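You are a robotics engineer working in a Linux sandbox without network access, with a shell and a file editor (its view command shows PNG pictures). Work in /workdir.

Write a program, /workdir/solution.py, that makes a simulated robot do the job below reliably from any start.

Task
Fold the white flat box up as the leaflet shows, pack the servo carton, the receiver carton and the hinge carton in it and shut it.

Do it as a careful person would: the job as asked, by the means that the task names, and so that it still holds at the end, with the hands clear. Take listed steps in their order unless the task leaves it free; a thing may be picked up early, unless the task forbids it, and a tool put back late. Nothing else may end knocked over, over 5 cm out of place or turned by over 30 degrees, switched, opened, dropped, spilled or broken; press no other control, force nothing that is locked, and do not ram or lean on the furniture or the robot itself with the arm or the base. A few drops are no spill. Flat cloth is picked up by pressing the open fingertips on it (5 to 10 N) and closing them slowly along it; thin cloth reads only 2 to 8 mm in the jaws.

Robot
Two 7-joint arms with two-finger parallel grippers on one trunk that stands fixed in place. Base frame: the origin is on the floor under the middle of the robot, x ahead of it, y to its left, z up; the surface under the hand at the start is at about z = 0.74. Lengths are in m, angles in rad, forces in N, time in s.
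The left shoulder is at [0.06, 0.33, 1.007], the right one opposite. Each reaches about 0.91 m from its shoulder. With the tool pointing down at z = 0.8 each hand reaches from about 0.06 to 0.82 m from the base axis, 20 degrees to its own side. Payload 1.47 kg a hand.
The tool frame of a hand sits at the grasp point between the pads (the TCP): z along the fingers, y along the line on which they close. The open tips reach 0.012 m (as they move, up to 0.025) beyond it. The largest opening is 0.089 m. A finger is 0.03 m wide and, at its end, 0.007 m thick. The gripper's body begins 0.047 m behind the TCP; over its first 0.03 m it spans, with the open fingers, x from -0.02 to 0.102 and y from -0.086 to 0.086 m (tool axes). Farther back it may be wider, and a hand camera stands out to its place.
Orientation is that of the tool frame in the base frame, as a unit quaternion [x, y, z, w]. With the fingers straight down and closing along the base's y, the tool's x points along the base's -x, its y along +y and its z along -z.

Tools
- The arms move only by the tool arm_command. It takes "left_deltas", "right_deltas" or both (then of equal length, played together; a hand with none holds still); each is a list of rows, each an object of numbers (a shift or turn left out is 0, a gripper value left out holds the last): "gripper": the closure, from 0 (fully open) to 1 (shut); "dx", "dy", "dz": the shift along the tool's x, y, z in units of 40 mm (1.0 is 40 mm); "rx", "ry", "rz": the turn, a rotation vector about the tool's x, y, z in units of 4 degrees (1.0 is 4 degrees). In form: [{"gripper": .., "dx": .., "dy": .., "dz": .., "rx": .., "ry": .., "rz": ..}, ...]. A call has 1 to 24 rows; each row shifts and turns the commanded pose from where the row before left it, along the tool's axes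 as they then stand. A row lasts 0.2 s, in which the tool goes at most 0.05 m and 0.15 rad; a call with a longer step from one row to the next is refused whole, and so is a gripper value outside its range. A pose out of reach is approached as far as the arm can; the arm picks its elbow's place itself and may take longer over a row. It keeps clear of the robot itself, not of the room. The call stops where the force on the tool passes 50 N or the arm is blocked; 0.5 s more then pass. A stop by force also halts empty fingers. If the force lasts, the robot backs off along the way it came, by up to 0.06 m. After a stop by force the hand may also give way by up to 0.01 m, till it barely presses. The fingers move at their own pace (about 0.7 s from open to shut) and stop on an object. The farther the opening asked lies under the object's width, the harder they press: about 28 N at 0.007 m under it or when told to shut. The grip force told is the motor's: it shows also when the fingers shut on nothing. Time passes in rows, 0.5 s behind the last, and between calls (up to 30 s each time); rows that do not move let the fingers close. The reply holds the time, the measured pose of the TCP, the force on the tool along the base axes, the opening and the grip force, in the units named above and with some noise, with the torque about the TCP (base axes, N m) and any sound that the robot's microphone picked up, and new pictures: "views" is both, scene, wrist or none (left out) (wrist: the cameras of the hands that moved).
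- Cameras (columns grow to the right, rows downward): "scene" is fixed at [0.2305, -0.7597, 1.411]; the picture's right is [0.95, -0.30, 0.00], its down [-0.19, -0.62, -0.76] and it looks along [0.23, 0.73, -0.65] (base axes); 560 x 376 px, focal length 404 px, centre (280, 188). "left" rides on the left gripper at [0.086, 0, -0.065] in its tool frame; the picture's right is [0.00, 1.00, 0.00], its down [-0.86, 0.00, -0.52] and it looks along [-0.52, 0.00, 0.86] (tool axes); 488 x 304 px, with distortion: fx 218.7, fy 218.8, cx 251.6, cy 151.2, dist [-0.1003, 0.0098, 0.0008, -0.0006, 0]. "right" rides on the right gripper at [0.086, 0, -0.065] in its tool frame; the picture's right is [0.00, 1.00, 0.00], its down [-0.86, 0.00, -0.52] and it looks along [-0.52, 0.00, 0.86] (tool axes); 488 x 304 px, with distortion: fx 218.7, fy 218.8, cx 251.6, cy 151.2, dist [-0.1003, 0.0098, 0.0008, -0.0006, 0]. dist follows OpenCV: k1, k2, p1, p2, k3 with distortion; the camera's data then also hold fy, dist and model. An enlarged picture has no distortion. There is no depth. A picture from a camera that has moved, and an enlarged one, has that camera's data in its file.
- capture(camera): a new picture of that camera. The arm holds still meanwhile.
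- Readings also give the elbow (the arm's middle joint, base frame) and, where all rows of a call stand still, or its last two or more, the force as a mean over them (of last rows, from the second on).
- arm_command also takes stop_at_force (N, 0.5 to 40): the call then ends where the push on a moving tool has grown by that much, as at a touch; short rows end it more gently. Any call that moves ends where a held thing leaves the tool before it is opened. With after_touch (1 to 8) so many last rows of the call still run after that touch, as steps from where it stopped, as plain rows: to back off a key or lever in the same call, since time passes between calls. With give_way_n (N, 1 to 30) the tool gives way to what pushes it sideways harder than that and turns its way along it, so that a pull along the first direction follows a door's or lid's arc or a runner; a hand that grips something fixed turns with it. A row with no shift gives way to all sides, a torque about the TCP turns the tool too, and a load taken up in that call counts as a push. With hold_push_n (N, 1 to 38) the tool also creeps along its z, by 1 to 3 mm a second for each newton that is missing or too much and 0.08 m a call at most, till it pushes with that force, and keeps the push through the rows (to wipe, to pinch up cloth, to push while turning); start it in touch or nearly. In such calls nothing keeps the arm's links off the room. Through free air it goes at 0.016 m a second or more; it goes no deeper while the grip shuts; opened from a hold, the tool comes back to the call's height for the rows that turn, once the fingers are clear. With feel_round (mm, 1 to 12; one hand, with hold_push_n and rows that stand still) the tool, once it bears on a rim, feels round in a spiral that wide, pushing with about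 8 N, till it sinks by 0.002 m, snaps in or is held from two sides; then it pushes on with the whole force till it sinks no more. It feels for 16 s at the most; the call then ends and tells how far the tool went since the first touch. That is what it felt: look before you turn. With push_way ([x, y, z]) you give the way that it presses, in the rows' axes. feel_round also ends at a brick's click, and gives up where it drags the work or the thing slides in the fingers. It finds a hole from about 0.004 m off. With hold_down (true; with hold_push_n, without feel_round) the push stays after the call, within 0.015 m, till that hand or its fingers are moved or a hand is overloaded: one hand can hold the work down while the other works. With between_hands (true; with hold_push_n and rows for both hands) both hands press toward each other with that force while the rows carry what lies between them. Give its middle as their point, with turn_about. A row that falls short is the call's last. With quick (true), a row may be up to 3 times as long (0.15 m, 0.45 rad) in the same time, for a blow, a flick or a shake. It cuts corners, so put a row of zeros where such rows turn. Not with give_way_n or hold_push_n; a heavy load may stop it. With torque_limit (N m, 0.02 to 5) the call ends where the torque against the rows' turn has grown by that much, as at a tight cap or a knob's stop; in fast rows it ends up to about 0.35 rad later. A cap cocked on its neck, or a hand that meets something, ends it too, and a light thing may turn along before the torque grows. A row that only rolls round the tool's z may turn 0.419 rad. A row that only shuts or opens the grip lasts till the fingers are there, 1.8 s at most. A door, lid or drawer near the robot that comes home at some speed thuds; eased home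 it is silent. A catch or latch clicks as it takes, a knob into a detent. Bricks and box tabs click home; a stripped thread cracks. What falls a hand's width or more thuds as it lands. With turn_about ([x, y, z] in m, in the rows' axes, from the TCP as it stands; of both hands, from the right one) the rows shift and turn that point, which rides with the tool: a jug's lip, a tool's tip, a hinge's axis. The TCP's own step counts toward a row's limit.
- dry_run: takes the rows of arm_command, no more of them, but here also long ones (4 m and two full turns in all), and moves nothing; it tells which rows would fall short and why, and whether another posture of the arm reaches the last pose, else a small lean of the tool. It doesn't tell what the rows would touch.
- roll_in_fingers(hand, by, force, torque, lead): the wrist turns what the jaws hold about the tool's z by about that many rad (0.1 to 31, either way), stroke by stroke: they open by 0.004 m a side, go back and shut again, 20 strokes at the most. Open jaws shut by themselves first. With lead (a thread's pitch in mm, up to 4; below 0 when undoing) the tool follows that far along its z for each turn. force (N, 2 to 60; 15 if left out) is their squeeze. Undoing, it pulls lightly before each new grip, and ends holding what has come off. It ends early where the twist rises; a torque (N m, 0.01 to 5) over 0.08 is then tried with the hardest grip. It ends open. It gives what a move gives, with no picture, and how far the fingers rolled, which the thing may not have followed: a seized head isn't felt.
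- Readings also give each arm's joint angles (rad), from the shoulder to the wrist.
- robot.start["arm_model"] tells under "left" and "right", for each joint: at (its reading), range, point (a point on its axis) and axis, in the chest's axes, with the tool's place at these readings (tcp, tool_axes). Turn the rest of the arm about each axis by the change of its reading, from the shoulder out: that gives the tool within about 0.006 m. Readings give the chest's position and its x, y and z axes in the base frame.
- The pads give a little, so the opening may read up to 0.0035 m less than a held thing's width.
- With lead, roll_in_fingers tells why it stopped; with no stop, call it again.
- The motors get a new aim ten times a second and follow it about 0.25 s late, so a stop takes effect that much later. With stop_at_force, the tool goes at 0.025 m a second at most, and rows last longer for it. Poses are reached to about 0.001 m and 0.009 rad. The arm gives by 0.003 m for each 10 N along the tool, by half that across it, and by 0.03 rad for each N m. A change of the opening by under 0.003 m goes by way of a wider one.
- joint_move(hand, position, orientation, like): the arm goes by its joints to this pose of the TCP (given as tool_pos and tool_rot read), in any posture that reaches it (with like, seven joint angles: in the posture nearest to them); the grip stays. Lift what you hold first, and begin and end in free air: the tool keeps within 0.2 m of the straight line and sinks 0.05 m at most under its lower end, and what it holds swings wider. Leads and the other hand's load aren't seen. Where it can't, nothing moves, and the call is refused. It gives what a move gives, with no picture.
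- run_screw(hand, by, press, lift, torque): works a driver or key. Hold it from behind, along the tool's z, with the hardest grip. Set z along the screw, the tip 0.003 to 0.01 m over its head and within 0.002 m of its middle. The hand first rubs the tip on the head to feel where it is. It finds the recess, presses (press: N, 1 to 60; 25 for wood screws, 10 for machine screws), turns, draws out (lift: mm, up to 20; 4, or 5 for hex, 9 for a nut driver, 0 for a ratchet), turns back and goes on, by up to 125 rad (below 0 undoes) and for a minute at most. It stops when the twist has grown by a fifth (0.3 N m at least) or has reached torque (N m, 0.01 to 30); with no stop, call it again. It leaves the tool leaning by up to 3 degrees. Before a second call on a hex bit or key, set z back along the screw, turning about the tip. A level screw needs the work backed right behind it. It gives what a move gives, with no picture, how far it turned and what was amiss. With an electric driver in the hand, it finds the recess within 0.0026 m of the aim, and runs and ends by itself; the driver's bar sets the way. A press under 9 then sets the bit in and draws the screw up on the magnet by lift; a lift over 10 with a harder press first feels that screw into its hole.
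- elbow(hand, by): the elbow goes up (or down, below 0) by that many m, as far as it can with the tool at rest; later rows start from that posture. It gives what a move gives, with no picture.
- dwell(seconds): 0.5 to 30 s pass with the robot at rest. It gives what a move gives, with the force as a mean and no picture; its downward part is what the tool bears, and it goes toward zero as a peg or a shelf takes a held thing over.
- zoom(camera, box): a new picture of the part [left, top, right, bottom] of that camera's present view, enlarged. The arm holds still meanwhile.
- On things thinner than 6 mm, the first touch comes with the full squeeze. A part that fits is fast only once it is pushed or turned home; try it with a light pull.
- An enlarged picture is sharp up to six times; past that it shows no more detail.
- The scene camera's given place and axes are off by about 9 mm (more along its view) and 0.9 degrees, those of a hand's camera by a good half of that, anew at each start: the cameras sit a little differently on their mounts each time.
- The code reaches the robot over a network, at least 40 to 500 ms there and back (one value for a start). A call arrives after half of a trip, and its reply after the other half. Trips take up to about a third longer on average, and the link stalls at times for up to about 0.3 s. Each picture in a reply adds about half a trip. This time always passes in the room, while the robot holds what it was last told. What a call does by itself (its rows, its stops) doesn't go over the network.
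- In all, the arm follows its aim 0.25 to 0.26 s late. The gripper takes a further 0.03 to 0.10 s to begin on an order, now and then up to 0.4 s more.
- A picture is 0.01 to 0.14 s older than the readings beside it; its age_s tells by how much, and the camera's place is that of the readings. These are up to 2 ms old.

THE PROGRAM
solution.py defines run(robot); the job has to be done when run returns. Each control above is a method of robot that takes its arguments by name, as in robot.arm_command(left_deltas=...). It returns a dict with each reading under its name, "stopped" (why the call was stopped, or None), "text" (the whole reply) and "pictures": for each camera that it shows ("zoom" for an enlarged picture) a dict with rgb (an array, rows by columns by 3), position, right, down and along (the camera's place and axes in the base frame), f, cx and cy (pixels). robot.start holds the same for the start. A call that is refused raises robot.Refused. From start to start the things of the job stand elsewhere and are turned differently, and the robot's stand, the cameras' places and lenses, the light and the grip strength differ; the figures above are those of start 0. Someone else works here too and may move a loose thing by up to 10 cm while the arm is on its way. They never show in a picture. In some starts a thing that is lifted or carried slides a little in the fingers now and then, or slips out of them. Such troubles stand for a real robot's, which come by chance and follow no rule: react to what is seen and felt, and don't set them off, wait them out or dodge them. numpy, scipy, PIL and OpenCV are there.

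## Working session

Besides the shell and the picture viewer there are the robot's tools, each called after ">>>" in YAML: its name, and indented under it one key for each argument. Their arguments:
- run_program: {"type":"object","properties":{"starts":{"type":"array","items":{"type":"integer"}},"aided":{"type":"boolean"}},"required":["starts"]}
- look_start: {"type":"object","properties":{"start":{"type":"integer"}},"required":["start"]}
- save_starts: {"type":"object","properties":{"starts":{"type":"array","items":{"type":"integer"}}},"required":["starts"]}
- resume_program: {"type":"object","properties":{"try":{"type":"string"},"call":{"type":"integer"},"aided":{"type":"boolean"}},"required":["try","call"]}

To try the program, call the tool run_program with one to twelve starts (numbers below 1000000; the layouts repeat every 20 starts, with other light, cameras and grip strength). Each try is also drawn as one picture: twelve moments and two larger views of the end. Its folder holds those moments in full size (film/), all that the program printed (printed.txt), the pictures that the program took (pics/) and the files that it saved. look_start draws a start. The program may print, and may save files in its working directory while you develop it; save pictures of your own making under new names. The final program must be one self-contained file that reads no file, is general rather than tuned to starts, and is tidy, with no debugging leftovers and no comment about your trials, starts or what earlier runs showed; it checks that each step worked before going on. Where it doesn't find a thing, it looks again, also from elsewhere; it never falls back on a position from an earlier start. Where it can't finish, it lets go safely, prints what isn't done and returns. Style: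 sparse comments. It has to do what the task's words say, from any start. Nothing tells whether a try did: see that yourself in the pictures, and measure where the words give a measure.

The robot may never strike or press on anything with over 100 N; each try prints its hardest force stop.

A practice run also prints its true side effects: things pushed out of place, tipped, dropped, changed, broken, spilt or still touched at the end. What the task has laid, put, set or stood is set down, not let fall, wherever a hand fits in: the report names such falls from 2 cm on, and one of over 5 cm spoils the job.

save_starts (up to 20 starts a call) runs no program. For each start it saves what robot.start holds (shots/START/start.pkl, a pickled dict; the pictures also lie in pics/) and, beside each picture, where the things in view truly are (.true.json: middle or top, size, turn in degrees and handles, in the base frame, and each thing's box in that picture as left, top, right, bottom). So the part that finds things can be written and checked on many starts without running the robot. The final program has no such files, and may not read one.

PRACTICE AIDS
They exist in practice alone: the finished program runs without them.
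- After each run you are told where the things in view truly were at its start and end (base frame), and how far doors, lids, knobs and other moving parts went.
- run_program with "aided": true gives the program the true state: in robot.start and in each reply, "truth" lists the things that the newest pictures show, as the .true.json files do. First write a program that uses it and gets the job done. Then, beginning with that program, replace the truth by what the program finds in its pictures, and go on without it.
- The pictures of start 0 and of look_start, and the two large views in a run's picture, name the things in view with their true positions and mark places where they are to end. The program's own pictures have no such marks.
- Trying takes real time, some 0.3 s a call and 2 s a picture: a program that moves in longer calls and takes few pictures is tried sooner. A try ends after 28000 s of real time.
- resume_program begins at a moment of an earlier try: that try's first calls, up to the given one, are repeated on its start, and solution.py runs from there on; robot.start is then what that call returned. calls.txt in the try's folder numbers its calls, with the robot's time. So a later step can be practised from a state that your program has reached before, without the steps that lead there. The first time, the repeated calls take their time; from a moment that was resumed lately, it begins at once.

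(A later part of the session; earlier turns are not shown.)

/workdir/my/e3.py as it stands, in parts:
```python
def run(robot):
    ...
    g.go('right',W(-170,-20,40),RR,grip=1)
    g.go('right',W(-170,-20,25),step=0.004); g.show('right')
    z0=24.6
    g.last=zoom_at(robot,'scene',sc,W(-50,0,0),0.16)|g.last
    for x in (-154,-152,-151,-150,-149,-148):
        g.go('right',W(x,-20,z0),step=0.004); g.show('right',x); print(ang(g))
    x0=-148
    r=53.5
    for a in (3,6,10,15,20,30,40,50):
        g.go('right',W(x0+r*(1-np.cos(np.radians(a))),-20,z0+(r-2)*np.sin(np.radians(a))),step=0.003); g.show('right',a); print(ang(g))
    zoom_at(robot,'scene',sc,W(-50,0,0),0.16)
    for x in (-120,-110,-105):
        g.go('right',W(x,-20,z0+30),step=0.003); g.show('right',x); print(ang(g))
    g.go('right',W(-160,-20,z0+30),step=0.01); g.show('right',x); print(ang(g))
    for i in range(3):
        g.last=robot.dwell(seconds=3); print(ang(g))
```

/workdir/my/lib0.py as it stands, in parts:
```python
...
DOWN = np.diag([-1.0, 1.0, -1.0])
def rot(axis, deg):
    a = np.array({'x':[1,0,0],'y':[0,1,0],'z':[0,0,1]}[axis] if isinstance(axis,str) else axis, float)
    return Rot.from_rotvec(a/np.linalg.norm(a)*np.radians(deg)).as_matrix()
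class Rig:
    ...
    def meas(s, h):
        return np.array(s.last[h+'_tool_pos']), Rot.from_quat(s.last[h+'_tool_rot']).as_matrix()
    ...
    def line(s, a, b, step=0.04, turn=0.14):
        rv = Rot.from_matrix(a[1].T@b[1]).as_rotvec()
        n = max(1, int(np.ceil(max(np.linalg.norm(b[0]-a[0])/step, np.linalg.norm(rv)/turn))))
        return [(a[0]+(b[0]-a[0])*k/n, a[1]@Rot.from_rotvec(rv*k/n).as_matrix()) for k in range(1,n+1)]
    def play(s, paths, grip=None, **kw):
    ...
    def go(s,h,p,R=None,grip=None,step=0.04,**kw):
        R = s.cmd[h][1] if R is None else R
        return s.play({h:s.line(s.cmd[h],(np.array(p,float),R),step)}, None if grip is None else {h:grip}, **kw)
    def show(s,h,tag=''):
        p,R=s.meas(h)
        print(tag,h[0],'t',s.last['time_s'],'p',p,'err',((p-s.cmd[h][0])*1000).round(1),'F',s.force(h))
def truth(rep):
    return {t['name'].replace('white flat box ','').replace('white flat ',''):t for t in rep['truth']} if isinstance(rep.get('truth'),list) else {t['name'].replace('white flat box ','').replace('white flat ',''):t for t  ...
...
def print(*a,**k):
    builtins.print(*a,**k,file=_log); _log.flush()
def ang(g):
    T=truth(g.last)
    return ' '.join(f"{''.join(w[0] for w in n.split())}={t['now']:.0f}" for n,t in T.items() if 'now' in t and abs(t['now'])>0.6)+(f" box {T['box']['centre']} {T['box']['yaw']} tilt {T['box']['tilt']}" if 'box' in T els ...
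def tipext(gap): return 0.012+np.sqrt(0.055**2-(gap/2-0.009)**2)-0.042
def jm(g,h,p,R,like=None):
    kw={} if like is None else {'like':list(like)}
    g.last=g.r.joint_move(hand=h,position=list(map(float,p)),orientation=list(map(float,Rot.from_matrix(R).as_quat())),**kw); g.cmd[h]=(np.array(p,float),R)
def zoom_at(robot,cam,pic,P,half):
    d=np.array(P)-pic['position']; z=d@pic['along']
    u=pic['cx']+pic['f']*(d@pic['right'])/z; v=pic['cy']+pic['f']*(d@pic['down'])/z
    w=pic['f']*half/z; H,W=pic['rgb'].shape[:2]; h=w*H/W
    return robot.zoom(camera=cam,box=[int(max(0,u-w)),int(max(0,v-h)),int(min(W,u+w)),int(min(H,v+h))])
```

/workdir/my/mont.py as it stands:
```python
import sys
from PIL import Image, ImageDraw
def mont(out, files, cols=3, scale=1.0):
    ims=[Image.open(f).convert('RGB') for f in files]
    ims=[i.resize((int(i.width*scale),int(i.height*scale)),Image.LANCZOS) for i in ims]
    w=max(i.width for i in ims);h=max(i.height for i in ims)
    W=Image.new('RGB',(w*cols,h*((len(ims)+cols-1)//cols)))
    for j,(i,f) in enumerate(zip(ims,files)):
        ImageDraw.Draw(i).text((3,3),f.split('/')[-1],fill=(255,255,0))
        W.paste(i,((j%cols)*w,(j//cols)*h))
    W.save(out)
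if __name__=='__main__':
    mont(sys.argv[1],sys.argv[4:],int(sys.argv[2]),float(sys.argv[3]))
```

>>> run_program:
  starts: [3]
  aided: true

```text
start 3: the program ran to its end; ended at 71 s after 46 calls; force stops 0; side effects: none; picture: runs/008_start3/film.png
truly, at the start (base frame, m): white flat box middle [0.496, -0.049, 0.741], turned 178.0 degrees; servo carton middle [0.454, 0.197, 0.75], turned -156.0 degrees; white flat box inside top [0.496, -0.051, 0.743], turned 178.0 degrees; receiver carton middle [0.362, 0.263, 0.749], turned -24.0 degrees; hinge carton middle [0.672, 0.241, 0.749], turned -6.0 degrees; aileron servo middle [0.427, 0.355, 0.756], turned -82.0 degrees; wing rib middle [0.583, 0.332, 0.761], turned -90.0 degrees; wing rib middle [0.587, 0.304, 0.761], turned -90.0 degrees; wing rib middle [0.591, 0.36, 0.761], turned -90.0 degrees; wing rib middle [0.585, 0.388, 0.761], turned -90.0 degrees; wing rib middle [0.59, 0.416, 0.761], turned -90.0 degrees; white flat box right side middle [0.373, -0.045, 0.741], turned to 0.0 degrees (shut 90.0, open 0.0); root brace middle [0.447, 0.465, 0.752], turned -90.0 degrees; wing rib middle [0.582, 0.444, 0.761], turned -90.0 degrees; white flat box back wall middle [0.493, -0.158, 0.741], turned to -0.0 degrees (shut 90.0, open 0.0); servo mount middle [0.391, 0.465, 0.755], turned -90.0 degrees
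truly, at the end (base frame, m): white flat box middle [0.496, -0.049, 0.741], turned 178.0 degrees; servo carton middle [0.454, 0.197, 0.75], turned -156.0 degrees; white flat box inside top [0.496, -0.051, 0.743], turned 178.0 degrees; receiver carton middle [0.362, 0.263, 0.749], turned -24.0 degrees; hinge carton middle [0.672, 0.241, 0.749], turned -6.0 degrees; white flat box right front ear middle [0.377, 0.062, 0.742], turned to -0.0 degrees (shut 90.0, open 0.0); white flat box inner wall middle [0.502, 0.118, 0.742], turned to 0.0 degrees (shut 90.0, open 0.0); white flat box wall top middle [0.501, 0.089, 0.742], turned to -0.0 degrees (shut 90.0, open 0.0); white flat box front wall middle [0.5, 0.059, 0.742], turned to 0.0 degrees (shut 90.0, open 0.0); white flat box right side middle [0.373, -0.045, 0.742], turned to 0.0 degrees (shut 90.0, open 0.0); aileron servo middle [0.427, 0.355, 0.756], turned -82.0 degrees; wing rib middle [0.587, 0.304, 0.761], turned -90.0 degrees; white flat box left front ear middle [0.623, 0.054, 0.741], turned to -0.0 degrees (shut 90.0, open 0.0); wing rib middle [0.583, 0.332, 0.761], turned -90.0 degrees; white flat box right back ear middle [0.37, -0.153, 0.742], turned to 0.0 degrees (shut 90.0, open 0.0); white flat box back wall middle [0.493, -0.158, 0.741], turned to 0.0 degrees (shut 90.0, open 0.0)
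truly, parts that move: white flat box right side turns from 90 (shut) to 0 (open) degrees: 0 at the start, 0 to 0 on the way, 0 at the end; white flat box back wall turns from 90 (shut) to 0 (open) degrees: -0 at the start, -0 to -0 on the way, 0 at the end; white flat box right front ear turns from 90 (shut) to 0 (open) degrees: -0 at the start, -0 to -0 on the way, -0 at the end; white flat box inner wall turns from 90 (shut) to 0 (open) degrees: -0 at the start, -0 to -0 on the way, 0 at the end; white flat box wall top turns from 90 (shut) to 0 (open) degrees: -0 at the start, -0 to -0 on the way, -0 at the end; white flat box front wall turns from 90 (shut) to 0 (open) degrees: -0 at the start, -0 to -0 on the way, 0 at the end; white flat box left front ear turns from 90 (shut) to 0 (open) degrees: -0 at the start, -0 to -0 on the way, -0 at the end; white flat box right back ear turns from 90 (shut) to 0 (open) degrees: 0 at the start, 0 to 0 on the way, 0 at the end
```

```bash
cd /workdir; d=$(ls -d runs/* | tail -1); cat $d/log.txt
```

```text
[-0.922, -0.675, 1.433, 2.492, 0.85, 0.963, 3.039]
0 x 3 h 0.49 [ 0.1 -0.2  1.1] 0.0886
0 x 8 h 1.11 [-0.9 -0.2  1.3] 0.0886
0 x 15 h 1.45 [0.5 0.  0.7] 0.0886
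0 x 25 h 2.43 [ 0.8 -0.5  0.6] 0.0886
0 x 35 h 3.62 [ 0.1 -0.5  1.5] 0.0886
0 x 45 h 4.58 [-0.5 -0.1  0.1] 0.0886
0 x 55 h 7.15 [0.  1.  0.3] 0.0886
1 x 0 h 0.0 [0.1 0.2 0. ] 0.0
1 x 10 h 0.85 [0.1 0.6 0.5] 0.0
1 x 25 h 2.01 [ 0.9 -1.1  1.3] 0.0
1 x 45 h 3.53 [-0.1  0.5  1.4] 0.0
1 y 5 h 0.85 [ 0.2  0.6 -0.5] 0.0
1 y 15 h 0.06 [0.3 0.  0.4] 0.0
1 y 30 h 0.06 [ 0.7 -0.3  0.7] 0.0
1 y 45 h 0.04 [-0.7  0.2  1.2] 0.0
```

```bash
cd /workdir && cat >> my/lib0.py <<'E'
def mf(g,h,n=3):
    g.play({h:[g.cmd[h]]*n}); return np.array(g.last[h+'_mean force'])
def gom(g,h,p,R=None,step=0.004,n=3,**kw):
    R=g.cmd[h][1] if R is None else R; p=np.array(p,float)
    g.play({h:g.line(g.cmd[h],(p,R),step)+[(p,R)]*n},**kw); return np.array(g.last.get(h+'_mean force',[9,9,9]))
E
cat > my/e4.py <<'E'
def run(robot):
    g=Rig(robot)
    T=truth(robot.start); c=np.array(T['box']['centre']); c[2]=0.74; B=rot('z',T['box']['yaw']-180)
    W=lambda x,y,z: c+B@np.array([x,y,z])/1000
    sc=robot.start['pictures']['scene']
    RR=B@rot('y',-6)@rot('z',-90)@DOWN
    off=np.array([0,-0.0443,0.0122]); 
    if (RR@off)[0]>0: off[1]*=-1
    P=lambda x,y,z,R=RR: W(x,y,z)-R@off
    def tip():
        p,R=g.meas('right'); return (B.T@(p+R@off-c)*1000).round(1)
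    jm(g,'right',P(-170,0,80),RR)
    RL=B@rot('x',-10)@rot('z',-90)@DOWN
    jm(g,'left',W(70,20,80),RL,[0.6,0.3,0,2,0,0.8,2]); print(g.last['left_joint angles'])
    g.go('left',W(70,20,20)-RL[:,2]*tipext(0),grip=1)
    g.go('left',W(70,20,0)-RL[:,2]*tipext(0),stop_at_force=3,step=0.003)
    print(gom(g,'left',g.cmd['left'][0]+[-0.003,0.002,-0.014]))
    g.go('right',P(-160,20,10),RR)
    print(gom(g,'right',P(-160,20,-0.5)),tip())
    robot.zoom(camera='right',box=[110,160,220,230]); robot.zoom(camera='right',box=[300,160,410,230])
    g.last=zoom_at(robot,'scene',sc,W(-50,0,0),0.16)|g.last
    z0=-0.5
    for x in (-151,-149,-148,-147,-146,-145):
        print(x,gom(g,'right',P(x,20,z0)),tip(),g.last['left_mean force'],ang(g))
    x0=-145
    r=53.5
    for a in (1,2,4,6,10,15,20,30,40,50):
        print(a,gom(g,'right',P(x0+r*(1-np.cos(np.radians(a))),20,z0+(r-2)*np.sin(np.radians(a)))),tip(),ang(g))
    zoom_at(robot,'scene',sc,W(-50,0,0),0.16)
    if truth(g.last)['right side']['now']<20: return
    for x,z in ((-110,35),(-97,35),(-160,35),(-80,35),(-160,35),(-70,30),(-160,30)):
        print(x,gom(g,'right',P(x,20,z),step=0.008),tip(),ang(g))
    for i in range(3):
        g.last=robot.dwell(seconds=3); print(ang(g))
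E
cat my/lib0.py my/e4.py > solution.py
```

```text
(no output)
```

>>> run_program:
  starts: [3]
  aided: true

```text
start 3: the program ran to its end; ended at 46 s after 27 calls; force stops 0; side effects: parcel is still touched; picture: runs/009_start3/film.png
truly, at the start (base frame, m): white flat box middle [0.496, -0.049, 0.741], turned 178.0 degrees; servo carton middle [0.454, 0.197, 0.75], turned -156.0 degrees; white flat box inside top [0.496, -0.051, 0.743], turned 178.0 degrees; receiver carton middle [0.362, 0.263, 0.749], turned -24.0 degrees; hinge carton middle [0.672, 0.241, 0.749], turned -6.0 degrees; aileron servo middle [0.427, 0.355, 0.756], turned -82.0 degrees; wing rib middle [0.583, 0.332, 0.761], turned -90.0 degrees; wing rib middle [0.587, 0.304, 0.761], turned -90.0 degrees; wing rib middle [0.591, 0.36, 0.761], turned -90.0 degrees; wing rib middle [0.585, 0.388, 0.761], turned -90.0 degrees; wing rib middle [0.59, 0.416, 0.761], turned -90.0 degrees; white flat box right side middle [0.373, -0.045, 0.741], turned to 0.0 degrees (shut 90.0, open 0.0); root brace middle [0.447, 0.465, 0.752], turned -90.0 degrees; wing rib middle [0.582, 0.444, 0.761], turned -90.0 degrees; white flat box back wall middle [0.493, -0.158, 0.741], turned to -0.0 degrees (shut 90.0, open 0.0); servo mount middle [0.391, 0.465, 0.755], turned -90.0 degrees
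truly, at the end (base frame, m): white flat box middle [0.498, -0.05, 0.741], turned 178.0 degrees; servo carton middle [0.454, 0.197, 0.75], turned -156.0 degrees; white flat box inside top [0.498, -0.052, 0.743], turned 178.0 degrees; receiver carton middle [0.362, 0.263, 0.749], turned -24.0 degrees; hinge carton middle [0.672, 0.241, 0.749], turned -6.0 degrees; white flat box left side middle [0.621, -0.054, 0.741], turned to 0.0 degrees (shut 90.0, open 0.0); white flat box right side middle [0.375, -0.046, 0.742], turned to 0.5 degrees (shut 90.0, open 0.0); white flat box left front ear middle [0.624, 0.053, 0.742], turned to 0.0 degrees (shut 90.0, open 0.0); white flat box right front ear middle [0.378, 0.061, 0.742], turned to 0.0 degrees (shut 90.0, open 0.0); white flat box front wall middle [0.501, 0.058, 0.742], turned to 0.0 degrees (shut 90.0, open 0.0); white flat box wall top middle [0.502, 0.088, 0.742], turned to -0.0 degrees (shut 90.0, open 0.0); white flat box right back ear middle [0.371, -0.154, 0.742], turned to 0.0 degrees (shut 90.0, open 0.0); white flat box left back ear middle [0.617, -0.162, 0.742], turned to 0.0 degrees (shut 90.0, open 0.0); white flat box back wall middle [0.494, -0.159, 0.741], turned to 0.0 degrees (shut 90.0, open 0.0); white flat box inner wall middle [0.503, 0.117, 0.742], turned to -0.0 degrees (shut 90.0, open 0.0); white flat box right lid wing middle [0.378, -0.261, 0.742], turned to -0.0 degrees (shut 90.0, open 0.0)
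truly, parts that move: white flat box right side turns from 90 (shut) to 0 (open) degrees: 0 at the start, 0 to 3.5 on the way, 0.5 at the end; white flat box back wall turns from 90 (shut) to 0 (open) degrees: -0 at the start, -0 to -0 on the way, 0 at the end; white flat box right front ear turns from 90 (shut) to 0 (open) degrees: -0 at the start, -0 to -0 on the way, 0 at the end; white flat box right back ear turns from 90 (shut) to 0 (open) degrees: 0 at the start, 0 to 0 on the way, 0 at the end; white flat box front wall turns from 90 (shut) to 0 (open) degrees: -0 at the start, -0 to -0 on the way, 0 at the end; white flat box wall top turns from 90 (shut) to 0 (open) degrees: -0 at the start, -0 to -0 on the way, -0 at the end; white flat box inner wall turns from 90 (shut) to 0 (open) degrees: -0 at the start, -0 to -0 on the way, -0 at the end; white flat box right lid wing turns from 90 (shut) to 0 (open) degrees: 0 at the start, 0 to 0 on the way, -0 at the end
```

```bash
cd /workdir; d=$(ls -d runs/* | tail -1); cat $d/log.txt; python3 my/mont.py my/m.png 2 1 $d/pics/*zoom.png
```

```text
[0.522, 0.613, 0.068, 1.655, 0.155, 0.791, 2.002]
[-4.06  2.21 18.96]
[-0.46 -0.11  2.33] [-160.8   20.     0.4]
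-151 [-1.61  0.34  2.77] [-152.3   21.1    0.5] [-3.96, 1.88, 18.67]  box [0.497, -0.05, 0.741] 178.0 tilt 0
-149 [-1.5   0.1   3.09] [-150.7   20.8    0.6] [-3.86, 1.79, 18.99]  box [0.497, -0.05, 0.741] 178.0 tilt 0
-148 [-1.52  0.17  3.27] [-149.4   20.4    0.4] [-3.56, 1.89, 18.76]  box [0.497, -0.05, 0.741] 178.0 tilt 0
-147 [-1.92 -0.82  3.52] [-149.1   20.5    0.4] [-3.41, 1.78, 18.56]  box [0.497, -0.05, 0.741] 178.0 tilt 0
-146 [-1.93 -0.24  3.79] [-148.2   20.3    0.6] [-3.49, 1.48, 18.8]  box [0.497, -0.05, 0.741] 178.0 tilt 0
-145 [-3.35  0.17  4.21] [-147.7   20.4    0.6] [-3.06, 1.55, 18.6]  box [0.497, -0.05, 0.741] 178.0 tilt 0
1 [-3.13  0.24  2.26] [-147.7   20.3    0.6]  box [0.497, -0.05, 0.741] 178.0 tilt 0
2 [-2.75  0.89  0.43] [-147.6   20.     0.6]  box [0.497, -0.05, 0.741] 178.0 tilt 0
4 [-2.35  0.69 -0.48] [-147.1   19.3    1.5] rs=1 box [0.498, -0.05, 0.741] 178.0 tilt 0
6 [-2.48  0.28 -0.87] [-147.1   19.6    3.7] rs=4 box [0.498, -0.05, 0.741] 178.0 tilt 0
10 [-0.15  0.13 -0.15] [-145.3   20.1    8.5]  box [0.498, -0.05, 0.741] 178.0 tilt 0
15 [-0.01  0.03  0.12] [-144.3   20.2   13. ]  box [0.498, -0.05, 0.741] 178.0 tilt 0
20 [-0.17  0.18 -0.32] [-143.3   20.2   16.9]  box [0.498, -0.05, 0.741] 178.0 tilt 0
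30 [ 0.    0.27 -0.07] [-138.7   20.1   25.2]  box [0.498, -0.05, 0.741] 178.0 tilt 0
40 [ 0.19 -0.03 -0.21] [-133.7   20.    32.7]  box [0.498, -0.05, 0.741] 178.0 tilt 0
50 [0.11 0.08 0.04] [-126.7   19.7   39. ]  box [0.498, -0.05, 0.741] 178.0 tilt 0
```

View /workdir/my/m.png

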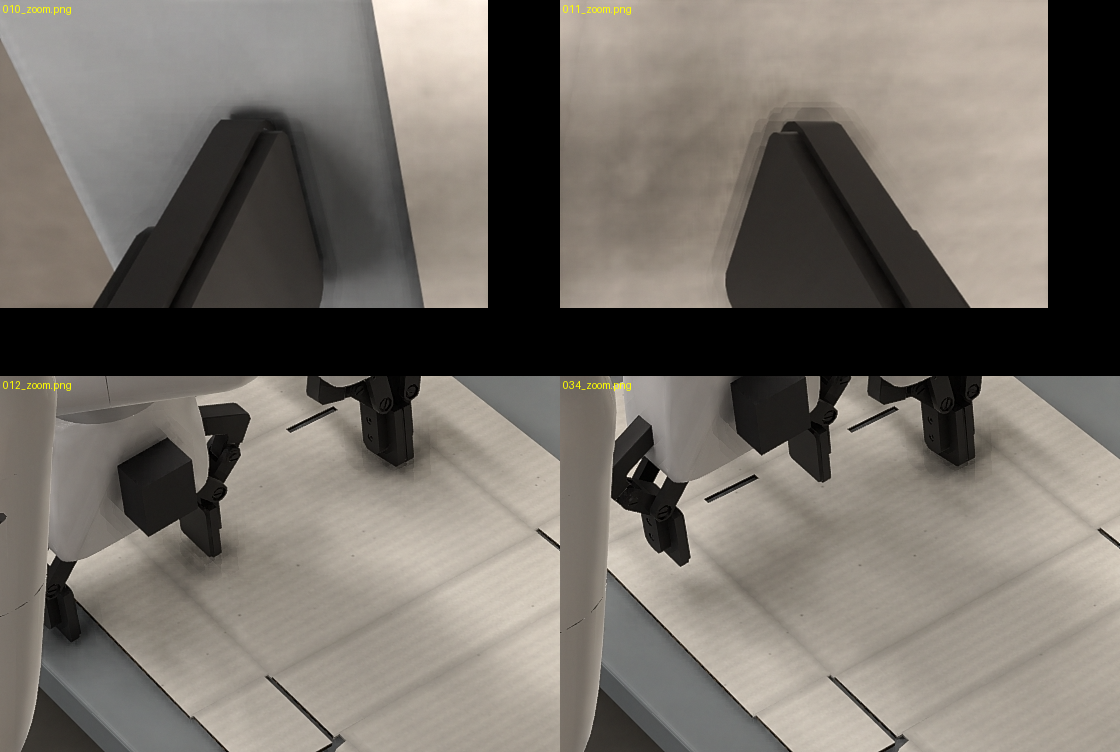

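```bash
cd /workdir && python3 - <<'E'
s=open('my/e4.py').read()
s=s.replace("(-151,-149,-148,-147,-146,-145)","(-147,-143,-140,-137)").replace("x0=-145","x0=-137").replace("(1,2,4,6,10,15,20,30,40,50)","(3,6,10,15,20,30,40,50)")
s=s.replace("    robot.zoom(camera='right',box=[110,160,220,230]); robot.zoom(camera='right',box=[300,160,410,230])\n","")
s=s.replace("[-0.003,0.002,-0.014]","[-0.007,0.003,-0.014]").replace("P(x0+r*(1-np.cos(np.radians(a))),20,z0+(r-2)*np.sin(np.radians(a)))","P(-96.5+(x0+96.5)*np.cos(np.radians(a)),20,z0+(r-8)*np.sin(np.radians(a)))")
s=s.replace("((-110,35),(-97,35),(-160,35),(-80,35),(-160,35),(-70,30),(-160,30))","((-160,30),(-112,30),(-160,30),(-97,30),(-160,30),(-80,30),(-160,30),(-70,28),(-62,22),(-70,40),(-160,40))")
open('my/e4.py','w').write(s)
E
cat my/lib0.py my/e4.py > solution.py
```

```text
(no output)
```

>>> run_program:
  starts: [3]
  aided: true

```text
start 3: the program ran to its end; ended at 79 s after 35 calls; force stops 0; side effects: parcel is still touched; picture: runs/010_start3/film.png
truly, at the start (base frame, m): white flat box middle [0.496, -0.049, 0.741], turned 178.0 degrees; servo carton middle [0.454, 0.197, 0.75], turned -156.0 degrees; white flat box inside top [0.496, -0.051, 0.743], turned 178.0 degrees; receiver carton middle [0.362, 0.263, 0.749], turned -24.0 degrees; hinge carton middle [0.672, 0.241, 0.749], turned -6.0 degrees; aileron servo middle [0.427, 0.355, 0.756], turned -82.0 degrees; wing rib middle [0.583, 0.332, 0.761], turned -90.0 degrees; wing rib middle [0.587, 0.304, 0.761], turned -90.0 degrees; wing rib middle [0.591, 0.36, 0.761], turned -90.0 degrees; wing rib middle [0.585, 0.388, 0.761], turned -90.0 degrees; wing rib middle [0.59, 0.416, 0.761], turned -90.0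 degrees; white flat box right side middle [0.373, -0.045, 0.741], turned to 0.0 degrees (shut 90.0, open 0.0); root brace middle [0.447, 0.465, 0.752], turned -90.0 degrees; wing rib middle [0.582, 0.444, 0.761], turned -90.0 degrees; white flat box back wall middle [0.493, -0.158, 0.741], turned to -0.0 degrees (shut 90.0, open 0.0); servo mount middle [0.391, 0.465, 0.755], turned -90.0 degrees
truly, at the end (base frame, m): white flat box middle [0.501, -0.049, 0.741], turned 179.0 degrees; servo carton middle [0.454, 0.197, 0.75], turned -156.0 degrees; white flat box inside top [0.501, -0.051, 0.743], turned 179.0 degrees; receiver carton middle [0.362, 0.263, 0.749], turned -24.0 degrees; hinge carton middle [0.672, 0.241, 0.749], turned -6.0 degrees; white flat box right side middle [0.379, -0.046, 0.749], turned to 16.4 degrees (shut 90.0, open 0.0); white flat box left side middle [0.624, -0.052, 0.742], turned to 0.1 degrees (shut 90.0, open 0.0); white flat box left front ear middle [0.626, 0.055, 0.742], turned to 0.1 degrees (shut 90.0, open 0.0); white flat box right front ear middle [0.382, 0.061, 0.749], turned to 0.0 degrees (shut 90.0, open 0.0); white flat box front wall middle [0.503, 0.059, 0.742], turned to 0.0 degrees (shut 90.0, open 0.0); white flat box wall top middle [0.504, 0.089, 0.742], turned to -0.0 degrees (shut 90.0, open 0.0); white flat box right back ear middle [0.376, -0.154, 0.749], turned to 0.0 degrees (shut 90.0, open 0.0); white flat box left back ear middle [0.621, -0.16, 0.742], turned to 0.0 degrees (shut 90.0, open 0.0); white flat box back wall middle [0.498, -0.158, 0.741], turned to 0.0 degrees (shut 90.0, open 0.0); white flat box inner wall middle [0.505, 0.118, 0.742], turned to -0.0 degrees (shut 90.0, open 0.0);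 white flat box left lid wing middle [0.608, -0.266, 0.742], turned to 0.0 degrees (shut 90.0, open 0.0)
truly, parts that move: white flat box right side turns from 90 (shut) to 0 (open) degrees: 0 at the start, 0 to 40 on the way, 16.4 at the end; white flat box back wall turns from 90 (shut) to 0 (open) degrees: -0 at the start, -0 to -0 on the way, 0 at the end; white flat box right front ear turns from 90 (shut) to 0 (open) degrees: -0 at the start, -0 to -0 on the way, 0 at the end; white flat box right back ear turns from 90 (shut) to 0 (open) degrees: 0 at the start, 0 to 0 on the way, 0 at the end; white flat box front wall turns from 90 (shut) to 0 (open) degrees: -0 at the start, -0 to -0 on the way, 0 at the end; white flat box wall top turns from 90 (shut) to 0 (open) degrees: -0 at the start, -0 to -0 on the way, -0 at the end; white flat box inner wall turns from 90 (shut) to 0 (open) degrees: -0 at the start, -0 to -0 on the way, -0 at the end; white flat box right lid wing turns from 90 (shut) to 0 (open) degrees: 0 at the start, 0 to 0 on the way, 0 at the end
```

```bash
cd /workdir; d=$(ls -d runs/* | tail -1); cat $d/log.txt
```

```text
[0.515, 0.614, 0.075, 1.648, 0.154, 0.796, 2.011]
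[ 2.51 -0.66 15.62]
[-0.3  -0.38  2.22] [-159.6   19.5    0.7]
-147 [-3.74  0.17  3.45] [-148.6   20.1    0.5] [2.64, -0.21, 15.65]  box [0.496, -0.049, 0.741] 178.0 tilt 0
-143 [-8.71 -0.35  4.97] [-148.4   20.1    0.5] [2.69, -0.6, 15.54]  box [0.496, -0.049, 0.741] 178.0 tilt 0
-140 [-13.23  -0.84   6.3 ] [-147.9   20.1    0.4] [3.63, -1.16, 14.9]  box [0.497, -0.049, 0.741] 178.0 tilt 0
-137 [-14.32  -0.59   7.11] [-145.4   20.3    0.6] [5.02, -1.06, 14.57]  box [0.499, -0.049, 0.741] 178.0 tilt 0
3 [-12.03   0.9    3.3 ] [-145.2   20.2    0.5]  box [0.499, -0.049, 0.741] 178.0 tilt 0
6 [-10.02   0.64  -0.29] [-143.3   18.6    2. ] rs=2 box [0.501, -0.05, 0.741] 179.0 tilt 0
10 [-10.47  -0.98  -0.41] [-142.9   18.8    5. ] rs=5 box [0.501, -0.05, 0.741] 179.0 tilt 0
15 [-10.84  -0.51  -0.87] [-142.4   18.6    8.5] rs=9 box [0.502, -0.05, 0.741] 179.0 tilt 0
20 [-10.55   0.05  -1.68] [-141.7   18.3   12. ] rs=12 box [0.502, -0.05, 0.742] 179.0 tilt 0
30 [-10.74  -0.65  -0.38] [-138.7   18.4   19.2] rs=21 box [0.502, -0.05, 0.741] 179.0 tilt 0
40 [-11.85  -1.35   2.37] [-134.5   18.9   27.5] rs=31 box [0.502, -0.049, 0.741] 179.0 tilt 0
50 [-12.63  -1.63   4.64] [-129.5   19.3   34.3] rs=40 box [0.503, -0.049, 0.741] 179.0 tilt 0
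-160 [-0.38 -0.13  0.21] [-159.7   19.9   30.1] rs=16 box [0.502, -0.049, 0.741] 179.0 tilt 0
-112 [ 0.01 -0.01  0.18] [-111.    19.1   30.1] rs=16 box [0.502, -0.049, 0.741] 179.0 tilt 0
-160 [-0.07 -0.22 -0.14] [-159.8   18.9   30.1] rs=16 box [0.502, -0.049, 0.741] 179.0 tilt 0
-97 [-2.93 -0.64  0.16] [-97.9  19.8  29.2] rs=16 box [0.502, -0.049, 0.741] 179.0 tilt 0
-160 [-0.29 -0.02  0.13] [-159.5   19.8   30.6] rs=16 box [0.501, -0.049, 0.741] 179.0 tilt 0
   NOTE ['right hand out of reach, approached as far as the arm can: row 10 (row 10: the arm would meet the other arm; short by 0.008 m and 0.0 rad)']
-80 [9 9 9] [-92.8  20.9  28.3] rs=16 box [0.501, -0.049, 0.741] 179.0 tilt 0
-160 [-0.07 -0.37  0.04] [-168.9   18.6   30.4] rs=16 box [0.501, -0.049, 0.741] 179.0 tilt 0
   NOTE ['right hand out of reach, approached as far as the arm can: row 12 (row 12: the arm would meet the other arm; short by 0.008 m and 0.0 rad)']
-70 [9 9 9] [-92.7  21.2  27.7] rs=16 box [0.501, -0.049, 0.741] 179.0 tilt 0
   NOTE ['right hand out of reach, approached as far as the arm can: row 1 (row 1: the arm would meet the other arm; short by 0.005 m and 0.0 rad)']
-62 [9 9 9] [-92.8  21.2  27.6] rs=16 box [0.501, -0.049, 0.741] 179.0 tilt 0
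-70 [-2.95 -0.53 -1.7 ] [-96.4  20.   45.9] rs=16 box [0.501, -0.049, 0.741] 179.0 tilt 0
-160 [-0.26  0.15  0.16] [-185.6   19.2   46.1] rs=16 box [0.501, -0.049, 0.741] 179.0 tilt 0
rs=16 box [0.501, -0.049, 0.741] 179.0 tilt 0
rs=16 box [0.501, -0.049, 0.741] 179.0 tilt 0
rs=16 box [0.501, -0.049, 0.741] 179.0 tilt 0
```

```bash
cd /workdir
cat > my/e4.py <<'E'
def run(robot):
    g=Rig(robot)
    T=truth(robot.start); c=np.array(T['box']['centre']); c[2]=0.74; B=rot('z',T['box']['yaw']-180)
    W=lambda x,y,z: c+B@np.array([x,y,z])/1000
    sc=robot.start['pictures']['scene']
    RR=B@rot('y',-8)@rot('z',90)@DOWN
    gap=0.045
    off=np.array([0,-gap/2,tipext(gap)]); 
    if (RR@off)[0]>0: off[1]*=-1
    P=lambda x,y,z,R=RR: W(x,y,z)-R@off
    def tip():
        p,R=g.meas('right'); return (B.T@(p+R@off-c)*1000).round(1)
    jm(g,'right',P(-170,-40,80),RR,[0.8,0.2,0,2.2,0,0.7,2.4]); print(g.last['right_joint angles'])
    for gr in (0.2,0.4,0.6,0.8,0.53):
        g.play({'right':[g.cmd['right']]*3},{'right':gr}); print(gr,g.last['right_finger_gap'])
    RL=B@rot('x',-30)@rot('z',-90)@DOWN
    oL=np.array([0.015,0,tipext(0.089)]); print(RL@oL)
    jm(g,'left',W(0,70,80),RL,[0.6,0.3,0,2,0,0.8,2]); print(g.last['left_joint angles'])
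    RL=B@rot('x',-20)@rot('z',-90)@DOWN
    g.go('left',W(0,70,15)-RL@oL,RL,grip=0)
    g.go('left',W(0,70,0)-RL@oL,stop_at_force=3,step=0.003); g.show('left')
    print(gom(g,'left',g.cmd['left'][0]+[-0.005,0.003,-0.016]))
    Y=-40
    g.go('right',P(-160,Y,10),RR)
    print(gom(g,'right',P(-160,Y,0)),tip())
    g.last=zoom_at(robot,'scene',sc,W(-50,0,0),0.16)|g.last
    def A(a,r): return P(-96.5-r*np.cos(np.radians(a))-1.5*np.sin(np.radians(a)),Y,r*np.sin(np.radians(a))+1.5-1.5*np.cos(np.radians(a)))
    print(gom(g,'right',A(0,43)),tip(),ang(g))
    def arc(a0,a1,r):
        n=int(abs(a1-a0)/6)+1
        g.play({'right':[(A(a,r),RR) for a in np.linspace(a0,a1,n+1)[1:]]})
        F=mf(g,'right'); t=tip(); T=truth(g.last); b=B.T@(np.array(T['box']['centre'])-c)*1000
        f=B.T@F; tq=-(t[2]-1.5)*f[0]+(t[0]-b[0]+96.5)*f[2]
        print(a1,F,t,'tq',round(tq),ang(g))
    a=0
    for b in (20,60,90,50,90,50,110,70,130):
        arc(a,b,43); a=b
    zoom_at(robot,'scene',sc,W(-50,0,0),0.16)
    for b in (85,130):
        arc(a,b,43); a=b
    g.last=robot.dwell(seconds=20); arc(a,a,43)
    for b in (85,150,100):
        arc(a,b,43); a=b
    g.go('right',P(-130,Y,80))
    for i in range(3):
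        g.last=robot.dwell(seconds=10); print(ang(g))
E
cat my/lib0.py my/e4.py > solution.py
```

```text
(no output)
```

>>> run_program:
  starts: [3]
  aided: true

```text
start 3: the program ran to its end; ended at 142 s after 50 calls; force stops 0; side effects: parcel is still touched; picture: runs/011_start3/film.png
truly, at the start (base frame, m): white flat box middle [0.496, -0.049, 0.741], turned 178.0 degrees; servo carton middle [0.454, 0.197, 0.75], turned -156.0 degrees; white flat box inside top [0.496, -0.051, 0.743], turned 178.0 degrees; receiver carton middle [0.362, 0.263, 0.749], turned -24.0 degrees; hinge carton middle [0.672, 0.241, 0.749], turned -6.0 degrees; aileron servo middle [0.427, 0.355, 0.756], turned -82.0 degrees; wing rib middle [0.583, 0.332, 0.761], turned -90.0 degrees; wing rib middle [0.587, 0.304, 0.761], turned -90.0 degrees; wing rib middle [0.591, 0.36, 0.761], turned -90.0 degrees; wing rib middle [0.585, 0.388, 0.761], turned -90.0 degrees; wing rib middle [0.59, 0.416, 0.761], turned -90.0 degrees; white flat box right side middle [0.373, -0.045, 0.741], turned to 0.0 degrees (shut 90.0, open 0.0); root brace middle [0.447, 0.465, 0.752], turned -90.0 degrees; wing rib middle [0.582, 0.444, 0.761], turned -90.0 degrees; white flat box back wall middle [0.493, -0.158, 0.741], turned to -0.0 degrees (shut 90.0, open 0.0); servo mount middle [0.391, 0.465, 0.755], turned -90.0 degrees
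truly, at the end (base frame, m): white flat box middle [0.502, -0.049, 0.741], turned 179.0 degrees; servo carton middle [0.454, 0.197, 0.75], turned -156.0 degrees; white flat box inside top [0.502, -0.051, 0.743], turned 179.0 degrees; receiver carton middle [0.362, 0.263, 0.749], turned -24.0 degrees; hinge carton middle [0.672, 0.241, 0.749], turned -6.0 degrees; white flat box front wall middle [0.504, 0.059, 0.742], turned to 0.1 degrees (shut 90.0, open 0.0); white flat box wall top middle [0.504, 0.089, 0.742], turned to -0.0 degrees (shut 90.0, open 0.0); white flat box inner wall middle [0.505, 0.118, 0.742], turned to -0.0 degrees (shut 90.0, open 0.0); white flat box right side middle [0.379, -0.047, 0.742], turned to 0.0 degrees (shut 90.0, open 0.0); white flat box right back ear middle [0.377, -0.155, 0.742], turned to 0.0 degrees (shut 90.0, open 0.0); white flat box right front ear middle [0.381, 0.06, 0.742], turned to 0.0 degrees (shut 90.0, open 0.0); white flat box left front ear middle [0.627, 0.056, 0.742], turned to 0.1 degrees (shut 90.0, open 0.0); white flat box left side middle [0.625, -0.051, 0.742], turned to 0.0 degrees (shut 90.0, open 0.0); white flat box back wall middle [0.5, -0.158, 0.741], turned to -0.0 degrees (shut 90.0, open 0.0); white flat box right lid wing middle [0.386, -0.262, 0.742], turned to 0.0 degrees (shut 90.0, open 0.0); white flat box left back ear middle [0.623, -0.159, 0.742], turned to -0.0 degrees (shut 90.0, open 0.0)
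truly, parts that move: white flat box right side turns from 90 (shut) to 0 (open) degrees: 0 at the start, 0 to 12.1 on the way, 0 at the end; white flat box back wall turns from 90 (shut) to 0 (open) degrees: -0 at the start, -0.1 to -0 on the way, -0 at the end; white flat box right back ear turns from 90 (shut) to 0 (open) degrees: 0 at the start, 0 to 0 on the way, 0 at the end; white flat box right front ear turns from 90 (shut) to 0 (open) degrees: -0 at the start, -0 to -0 on the way, 0 at the end; white flat box right lid wing turns from 90 (shut) to 0 (open) degrees: 0 at the start, 0 to 0 on the way, 0 at the end; white flat box front wall turns from 90 (shut) to 0 (open) degrees: -0 at the start, -0 to 0.1 on the way, 0.1 at the end; white flat box lid turns from 90 (shut) to 0 (open) degrees: 0 at the start, 0 to 0 on the way, -0 at the end; white flat box wall top turns from 90 (shut) to 0 (open) degrees: -0 at the start, -0 to -0 on the way, -0 at the end
```

```bash
cd /workdir; d=$(ls -d runs/* | tail -1); cat $d/log.txt; python3 my/mont.py my/m.png 2 1 $d/pics/*zoom.png
```

```text
[0.429, -0.18, 0.33, 2.644, -0.08, 0.567, 2.429]
0.2 0.0712
0.4 0.0528
0.6 0.036
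0.8 0.0181
0.53 0.0422
[ 0.0002  0.007  -0.0179]
[0.005, 0.384, 0.518, 2.161, 0.628, 0.496, 1.473]
 l t 21.1 p [0.4981 0.0116 0.7597] err [0. 0. 0.] F [0.  0.1 0.3]
[-2.56  1.72 24.26]
[-0.22 -0.73  2.27] [-160.1  -39.9    1.2]
[-12.18  -1.45  10.71] [-146.1  -40.     0.9]  box [0.499, -0.049, 0.741] 178.0 tilt 0
20 [-6.12 -0.23 -2.33] [-142.1  -41.8   12.4] tq 187 rs=12 box [0.502, -0.049, 0.742] 179.0 tilt 0
60 [-0.01  0.08  0.17] [-119.1  -39.8   38.6] tq -4  box [0.502, -0.049, 0.741] 179.0 tilt 0
90 [0.24 0.07 0.15] [-98.2 -39.7  45.5] tq -12  box [0.502, -0.049, 0.741] 179.0 tilt 0
50 [-0.08  0.01  0.21] [-125.2  -39.2   33.8] tq -5  box [0.502, -0.049, 0.741] 179.0 tilt 0
90 [-0.11  0.19 -0.16] [-98.8 -39.9  45.3] tq 6  box [0.502, -0.049, 0.741] 179.0 tilt 0
50 [-0.03 -0.15 -0.19] [-125.1  -39.4   34.2] tq 7  box [0.502, -0.049, 0.741] 179.0 tilt 0
110 [ 0.17 -0.26 -0.07] [-83.2 -39.8  42.6] tq -8  box [0.502, -0.049, 0.741] 179.0 tilt 0
70 [0.02 0.34 0.2 ] [-112.6  -39.2   42. ] tq -5  box [0.502, -0.049, 0.741] 179.0 tilt 0
130 [0.07 0.16 0.17] [-70.1 -40.   36. ] tq 1  box [0.502, -0.049, 0.741] 179.0 tilt 0
85 [-0.1   0.22 -0.05] [-101.6  -40.    44.7] tq 5  box [0.502, -0.049, 0.741] 179.0 tilt 0
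130 [ 0.09 -0.13 -0.14] [-69.9 -40.   35.9] tq -6  box [0.502, -0.049, 0.741] 179.0 tilt 0
130 [-0.15 -0.09 -0.12] [-69.9 -40.   35.9] tq 3  box [0.502, -0.049, 0.741] 179.0 tilt 0
85 [ 0.04 -0.04  0.14] [-101.6  -40.    44.6] tq -3  box [0.502, -0.049, 0.741] 179.0 tilt 0
150 [-0.2   0.    0.16] [-60.1 -39.6  25. ] tq 10  box [0.502, -0.049, 0.741] 179.0 tilt 0
100 [-0.09 -0.08 -0.03] [-90.6 -39.9  44.3] tq 4  box [0.502, -0.049, 0.741] 179.0 tilt 0
 box [0.502, -0.049, 0.741] 179.0 tilt 0
 box [0.502, -0.049, 0.741] 179.0 tilt 0
 box [0.502, -0.049, 0.741] 179.0 tilt 0
```

View /workdir/my/m.png

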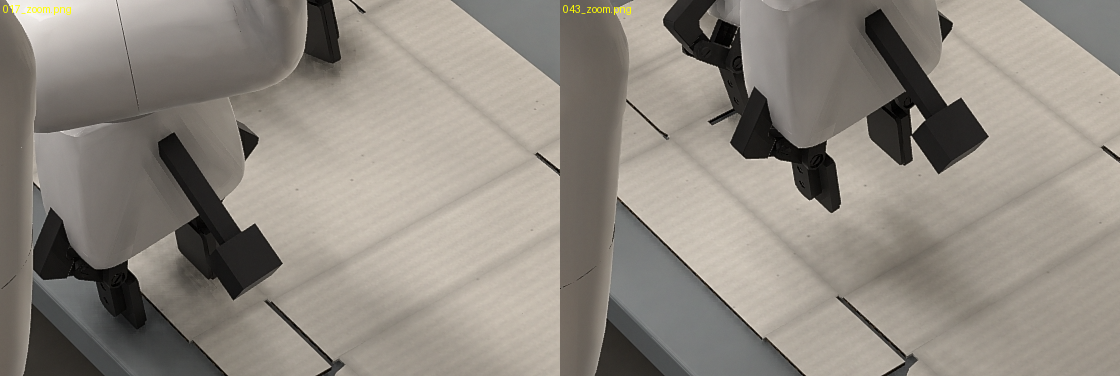

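```bash
cd /workdir && python3 - <<'E'
s=open('my/e4.py').read()
s=s.replace("(0.2,0.4,0.6,0.8,0.53)","(0.495,)").replace(",43)",",37)").replace("P(-160,Y,0)","P(-160,Y,0.8)")
s=s.replace("""        arc(a,b,37); a=b
    zoom_at""","""        arc(a,b,37); a=b
        if truth(g.last)['right side']['now']<5: return
    zoom_at""")
open('my/e4.py','w').write(s)
E
cat my/lib0.py my/e4.py > solution.py
```

```text
(no output)
```

>>> run_program:
  starts: [3]
  aided: true

```text
start 3: the program ran to its end; ended at 27 s after 12 calls; force stops 0; side effects: parcel is still touched; picture: runs/012_start3/film.png
truly, at the start (base frame, m): white flat box middle [0.496, -0.049, 0.741], turned 178.0 degrees; servo carton middle [0.454, 0.197, 0.75], turned -156.0 degrees; white flat box inside top [0.496, -0.051, 0.743], turned 178.0 degrees; receiver carton middle [0.362, 0.263, 0.749], turned -24.0 degrees; hinge carton middle [0.672, 0.241, 0.749], turned -6.0 degrees; aileron servo middle [0.427, 0.355, 0.756], turned -82.0 degrees; wing rib middle [0.583, 0.332, 0.761], turned -90.0 degrees; wing rib middle [0.587, 0.304, 0.761], turned -90.0 degrees; wing rib middle [0.591, 0.36, 0.761], turned -90.0 degrees; wing rib middle [0.585, 0.388, 0.761], turned -90.0 degrees; wing rib middle [0.59, 0.416, 0.761], turned -90.0 degrees; white flat box right side middle [0.373, -0.045, 0.741], turned to 0.0 degrees (shut 90.0, open 0.0); root brace middle [0.447, 0.465, 0.752], turned -90.0 degrees; wing rib middle [0.582, 0.444, 0.761], turned -90.0 degrees; white flat box back wall middle [0.493, -0.158, 0.741], turned to -0.0 degrees (shut 90.0, open 0.0); servo mount middle [0.391, 0.465, 0.755], turned -90.0 degrees
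truly, at the end (base frame, m): white flat box middle [0.496, -0.049, 0.741], turned 178.0 degrees; servo carton middle [0.454, 0.197, 0.75], turned -156.0 degrees; white flat box inside top [0.496, -0.051, 0.743], turned 178.0 degrees; receiver carton middle [0.362, 0.263, 0.749], turned -24.0 degrees; hinge carton middle [0.672, 0.241, 0.749], turned -6.0 degrees; white flat box front wall middle [0.5, 0.059, 0.741], turned to 0.0 degrees (shut 90.0, open 0.0); white flat box right side middle [0.373, -0.045, 0.741], turned to 0.0 degrees (shut 90.0, open 0.0); white flat box right back ear middle [0.37, -0.153, 0.742], turned to 0.1 degrees (shut 90.0, open 0.0); white flat box wall top middle [0.501, 0.089, 0.742], turned to -0.0 degrees (shut 90.0, open 0.0); white flat box inner wall middle [0.502, 0.118, 0.742], turned to -0.0 degrees (shut 90.0, open 0.0); white flat box right front ear middle [0.377, 0.062, 0.742], turned to 0.1 degrees (shut 90.0, open 0.0); white flat box left front ear middle [0.623, 0.054, 0.741], turned to 0.0 degrees (shut 90.0, open 0.0); white flat box back wall middle [0.493, -0.158, 0.742], turned to 0.0 degrees (shut 90.0, open 0.0); white flat box left side middle [0.619, -0.054, 0.741], turned to 0.0 degrees (shut 90.0, open 0.0); white flat box right lid wing middle [0.377, -0.26, 0.742], turned to 0.0 degrees (shut 90.0, open 0.0); white flat box left back ear middle [0.616, -0.161, 0.742], turned to 0.0 degrees (shut 90.0, open 0.0)
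truly, parts that move: white flat box right side turns from 90 (shut) to 0 (open) degrees: 0 at the start, 0 to 0 on the way, 0 at the end; white flat box back wall turns from 90 (shut) to 0 (open) degrees: -0 at the start, -0 to -0 on the way, 0 at the end; white flat box right back ear turns from 90 (shut) to 0 (open) degrees: 0 at the start, 0 to 0.1 on the way, 0.1 at the end; white flat box right front ear turns from 90 (shut) to 0 (open) degrees: -0 at the start, -0 to 0.1 on the way, 0.1 at the end; white flat box right lid wing turns from 90 (shut) to 0 (open) degrees: 0 at the start, 0 to 0 on the way, 0 at the end; white flat box front wall turns from 90 (shut) to 0 (open) degrees: -0 at the start, -0 to -0 on the way, 0 at the end; white flat box lid turns from 90 (shut) to 0 (open) degrees: 0 at the start, 0 to 0 on the way, 0 at the end; white flat box wall top turns from 90 (shut) to 0 (open) degrees: -0 at the start, -0 to -0 on the way, -0 at the end
```

```bash
cd /workdir; d=$(ls -d runs/* | tail -1); cat $d/log.txt
```

```text
[0.429, -0.18, 0.33, 2.644, -0.08, 0.567, 2.429]
0.495 0.0456
[ 0.0002  0.007  -0.0179]
[0.007, 0.382, 0.518, 2.166, 0.632, 0.49, 1.466]
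 l t 14.5 p [0.4989 0.011  0.7596] err [0. 0. 0.] F [0.  0.9 1. ]
[-2.12  0.18 21.82]
[-0.01  0.03  0.13] [-160.1  -39.2    1.2]
[-4.98  0.22  8.02] [-134.9  -38.1    3.2]  box [0.496, -0.049, 0.741] 178.0 tilt 0
20 [ 0.16 -0.18  0.07] [-132.1  -39.7   12.9] tq -4  box [0.496, -0.049, 0.741] 178.0 tilt 0
```

```bash
cd /workdir && cat > my/e6.py <<'E'
def run(robot):
    g=Rig(robot)
    T=truth(robot.start); c=np.array(T['box']['centre']); c[2]=0.74; B=rot('z',T['box']['yaw']-180)
    W=lambda x,y,z: c+B@np.array([x,y,z])/1000
    sc=robot.start['pictures']['scene']
    S={}
    def setup(lean,gap):
        S['R']=B@rot('y',-lean)@rot('z',90)@DOWN
        off=np.array([0,-gap/2,tipext(gap)]); 
        if (S['R']@off)[0]>0: off[1]*=-1
        S['off']=off
    P=lambda x,y,z: W(x,y,z)-S['R']@S['off']
    def tip():
        p,R=g.meas('right'); return (B.T@(p+R@S['off']-c)*1000).round(1)
    setup(5,0.0886)
    jm(g,'right',P(-170,-40,80),S['R'],[0.8,0.2,0,2.2,0,0.7,2.4])
    oL=np.array([0.015,0,tipext(0.089)])
    RL=B@rot('x',-20)@rot('z',-90)@DOWN
    jm(g,'left',W(20,70,80),RL,[0.6,0.3,0,2,0,0.8,2])
    g.go('left',W(20,70,15)-RL@oL,RL,grip=0)
    g.go('left',W(20,70,0)-RL@oL,stop_at_force=3,step=0.003)
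    print(gom(g,'left',g.cmd['left'][0]+[-0.007,0.003,-0.016]))
    Y=-30
    g.last=zoom_at(robot,'scene',sc,W(-50,0,0),0.16)|g.last
    def A(a,r): return P(-96.5-r*np.cos(np.radians(a))-1.5*np.sin(np.radians(a)),Y,r*np.sin(np.radians(a))+1.5-1.5*np.cos(np.radians(a)))
    def arc(a0,a1,r):
        n=int(abs(a1-a0)/6)+1
        g.play({'right':[(A(a,r),S['R']) for a in np.linspace(a0,a1,n+1)[1:]]})
        F=mf(g,'right'); t=tip(); T=truth(g.last); b=B.T@(np.array(T['box']['centre'])-c)*1000
        f=B.T@F; tq=-(t[2]-1.5)*f[0]+(t[0]-b[0]+96.5)*f[2]
        print('  ',a1,F,t,'tq',round(tq),ang(g))
    for lean,z in ((3,1),(3,0),(3,-1.5),(6,1),(6,0),(6,-1.5),(12,0),(12,-2),(4,-1.5)):
        setup(lean,0.0886)
        g.go('right',P(-160,Y,10),S['R'],grip=0)
        print(lean,z,gom(g,'right',P(-157,Y,z)),tip(),end=' ')
        print(gom(g,'right',P(-137,Y,z),step=0.003),tip())
        arc(0,12,40)
    a=12
    for b in (20,60,90,50,90,50,110,70,130):
        arc(a,b,38); a=b
        if truth(g.last)['right side']['now']<5: return
    zoom_at(robot,'scene',sc,W(-50,0,0),0.16)
    for b in (85,130):
        arc(a,b,38); a=b
    g.last=robot.dwell(seconds=20); arc(a,a,38)
    for b in (85,150,100):
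        arc(a,b,38); a=b
    g.go('right',P(-130,Y,80))
    for i in range(3):
        g.last=robot.dwell(seconds=10); print(ang(g))
E
cat my/lib0.py my/e6.py > solution.py
```

```text
(no output)
```

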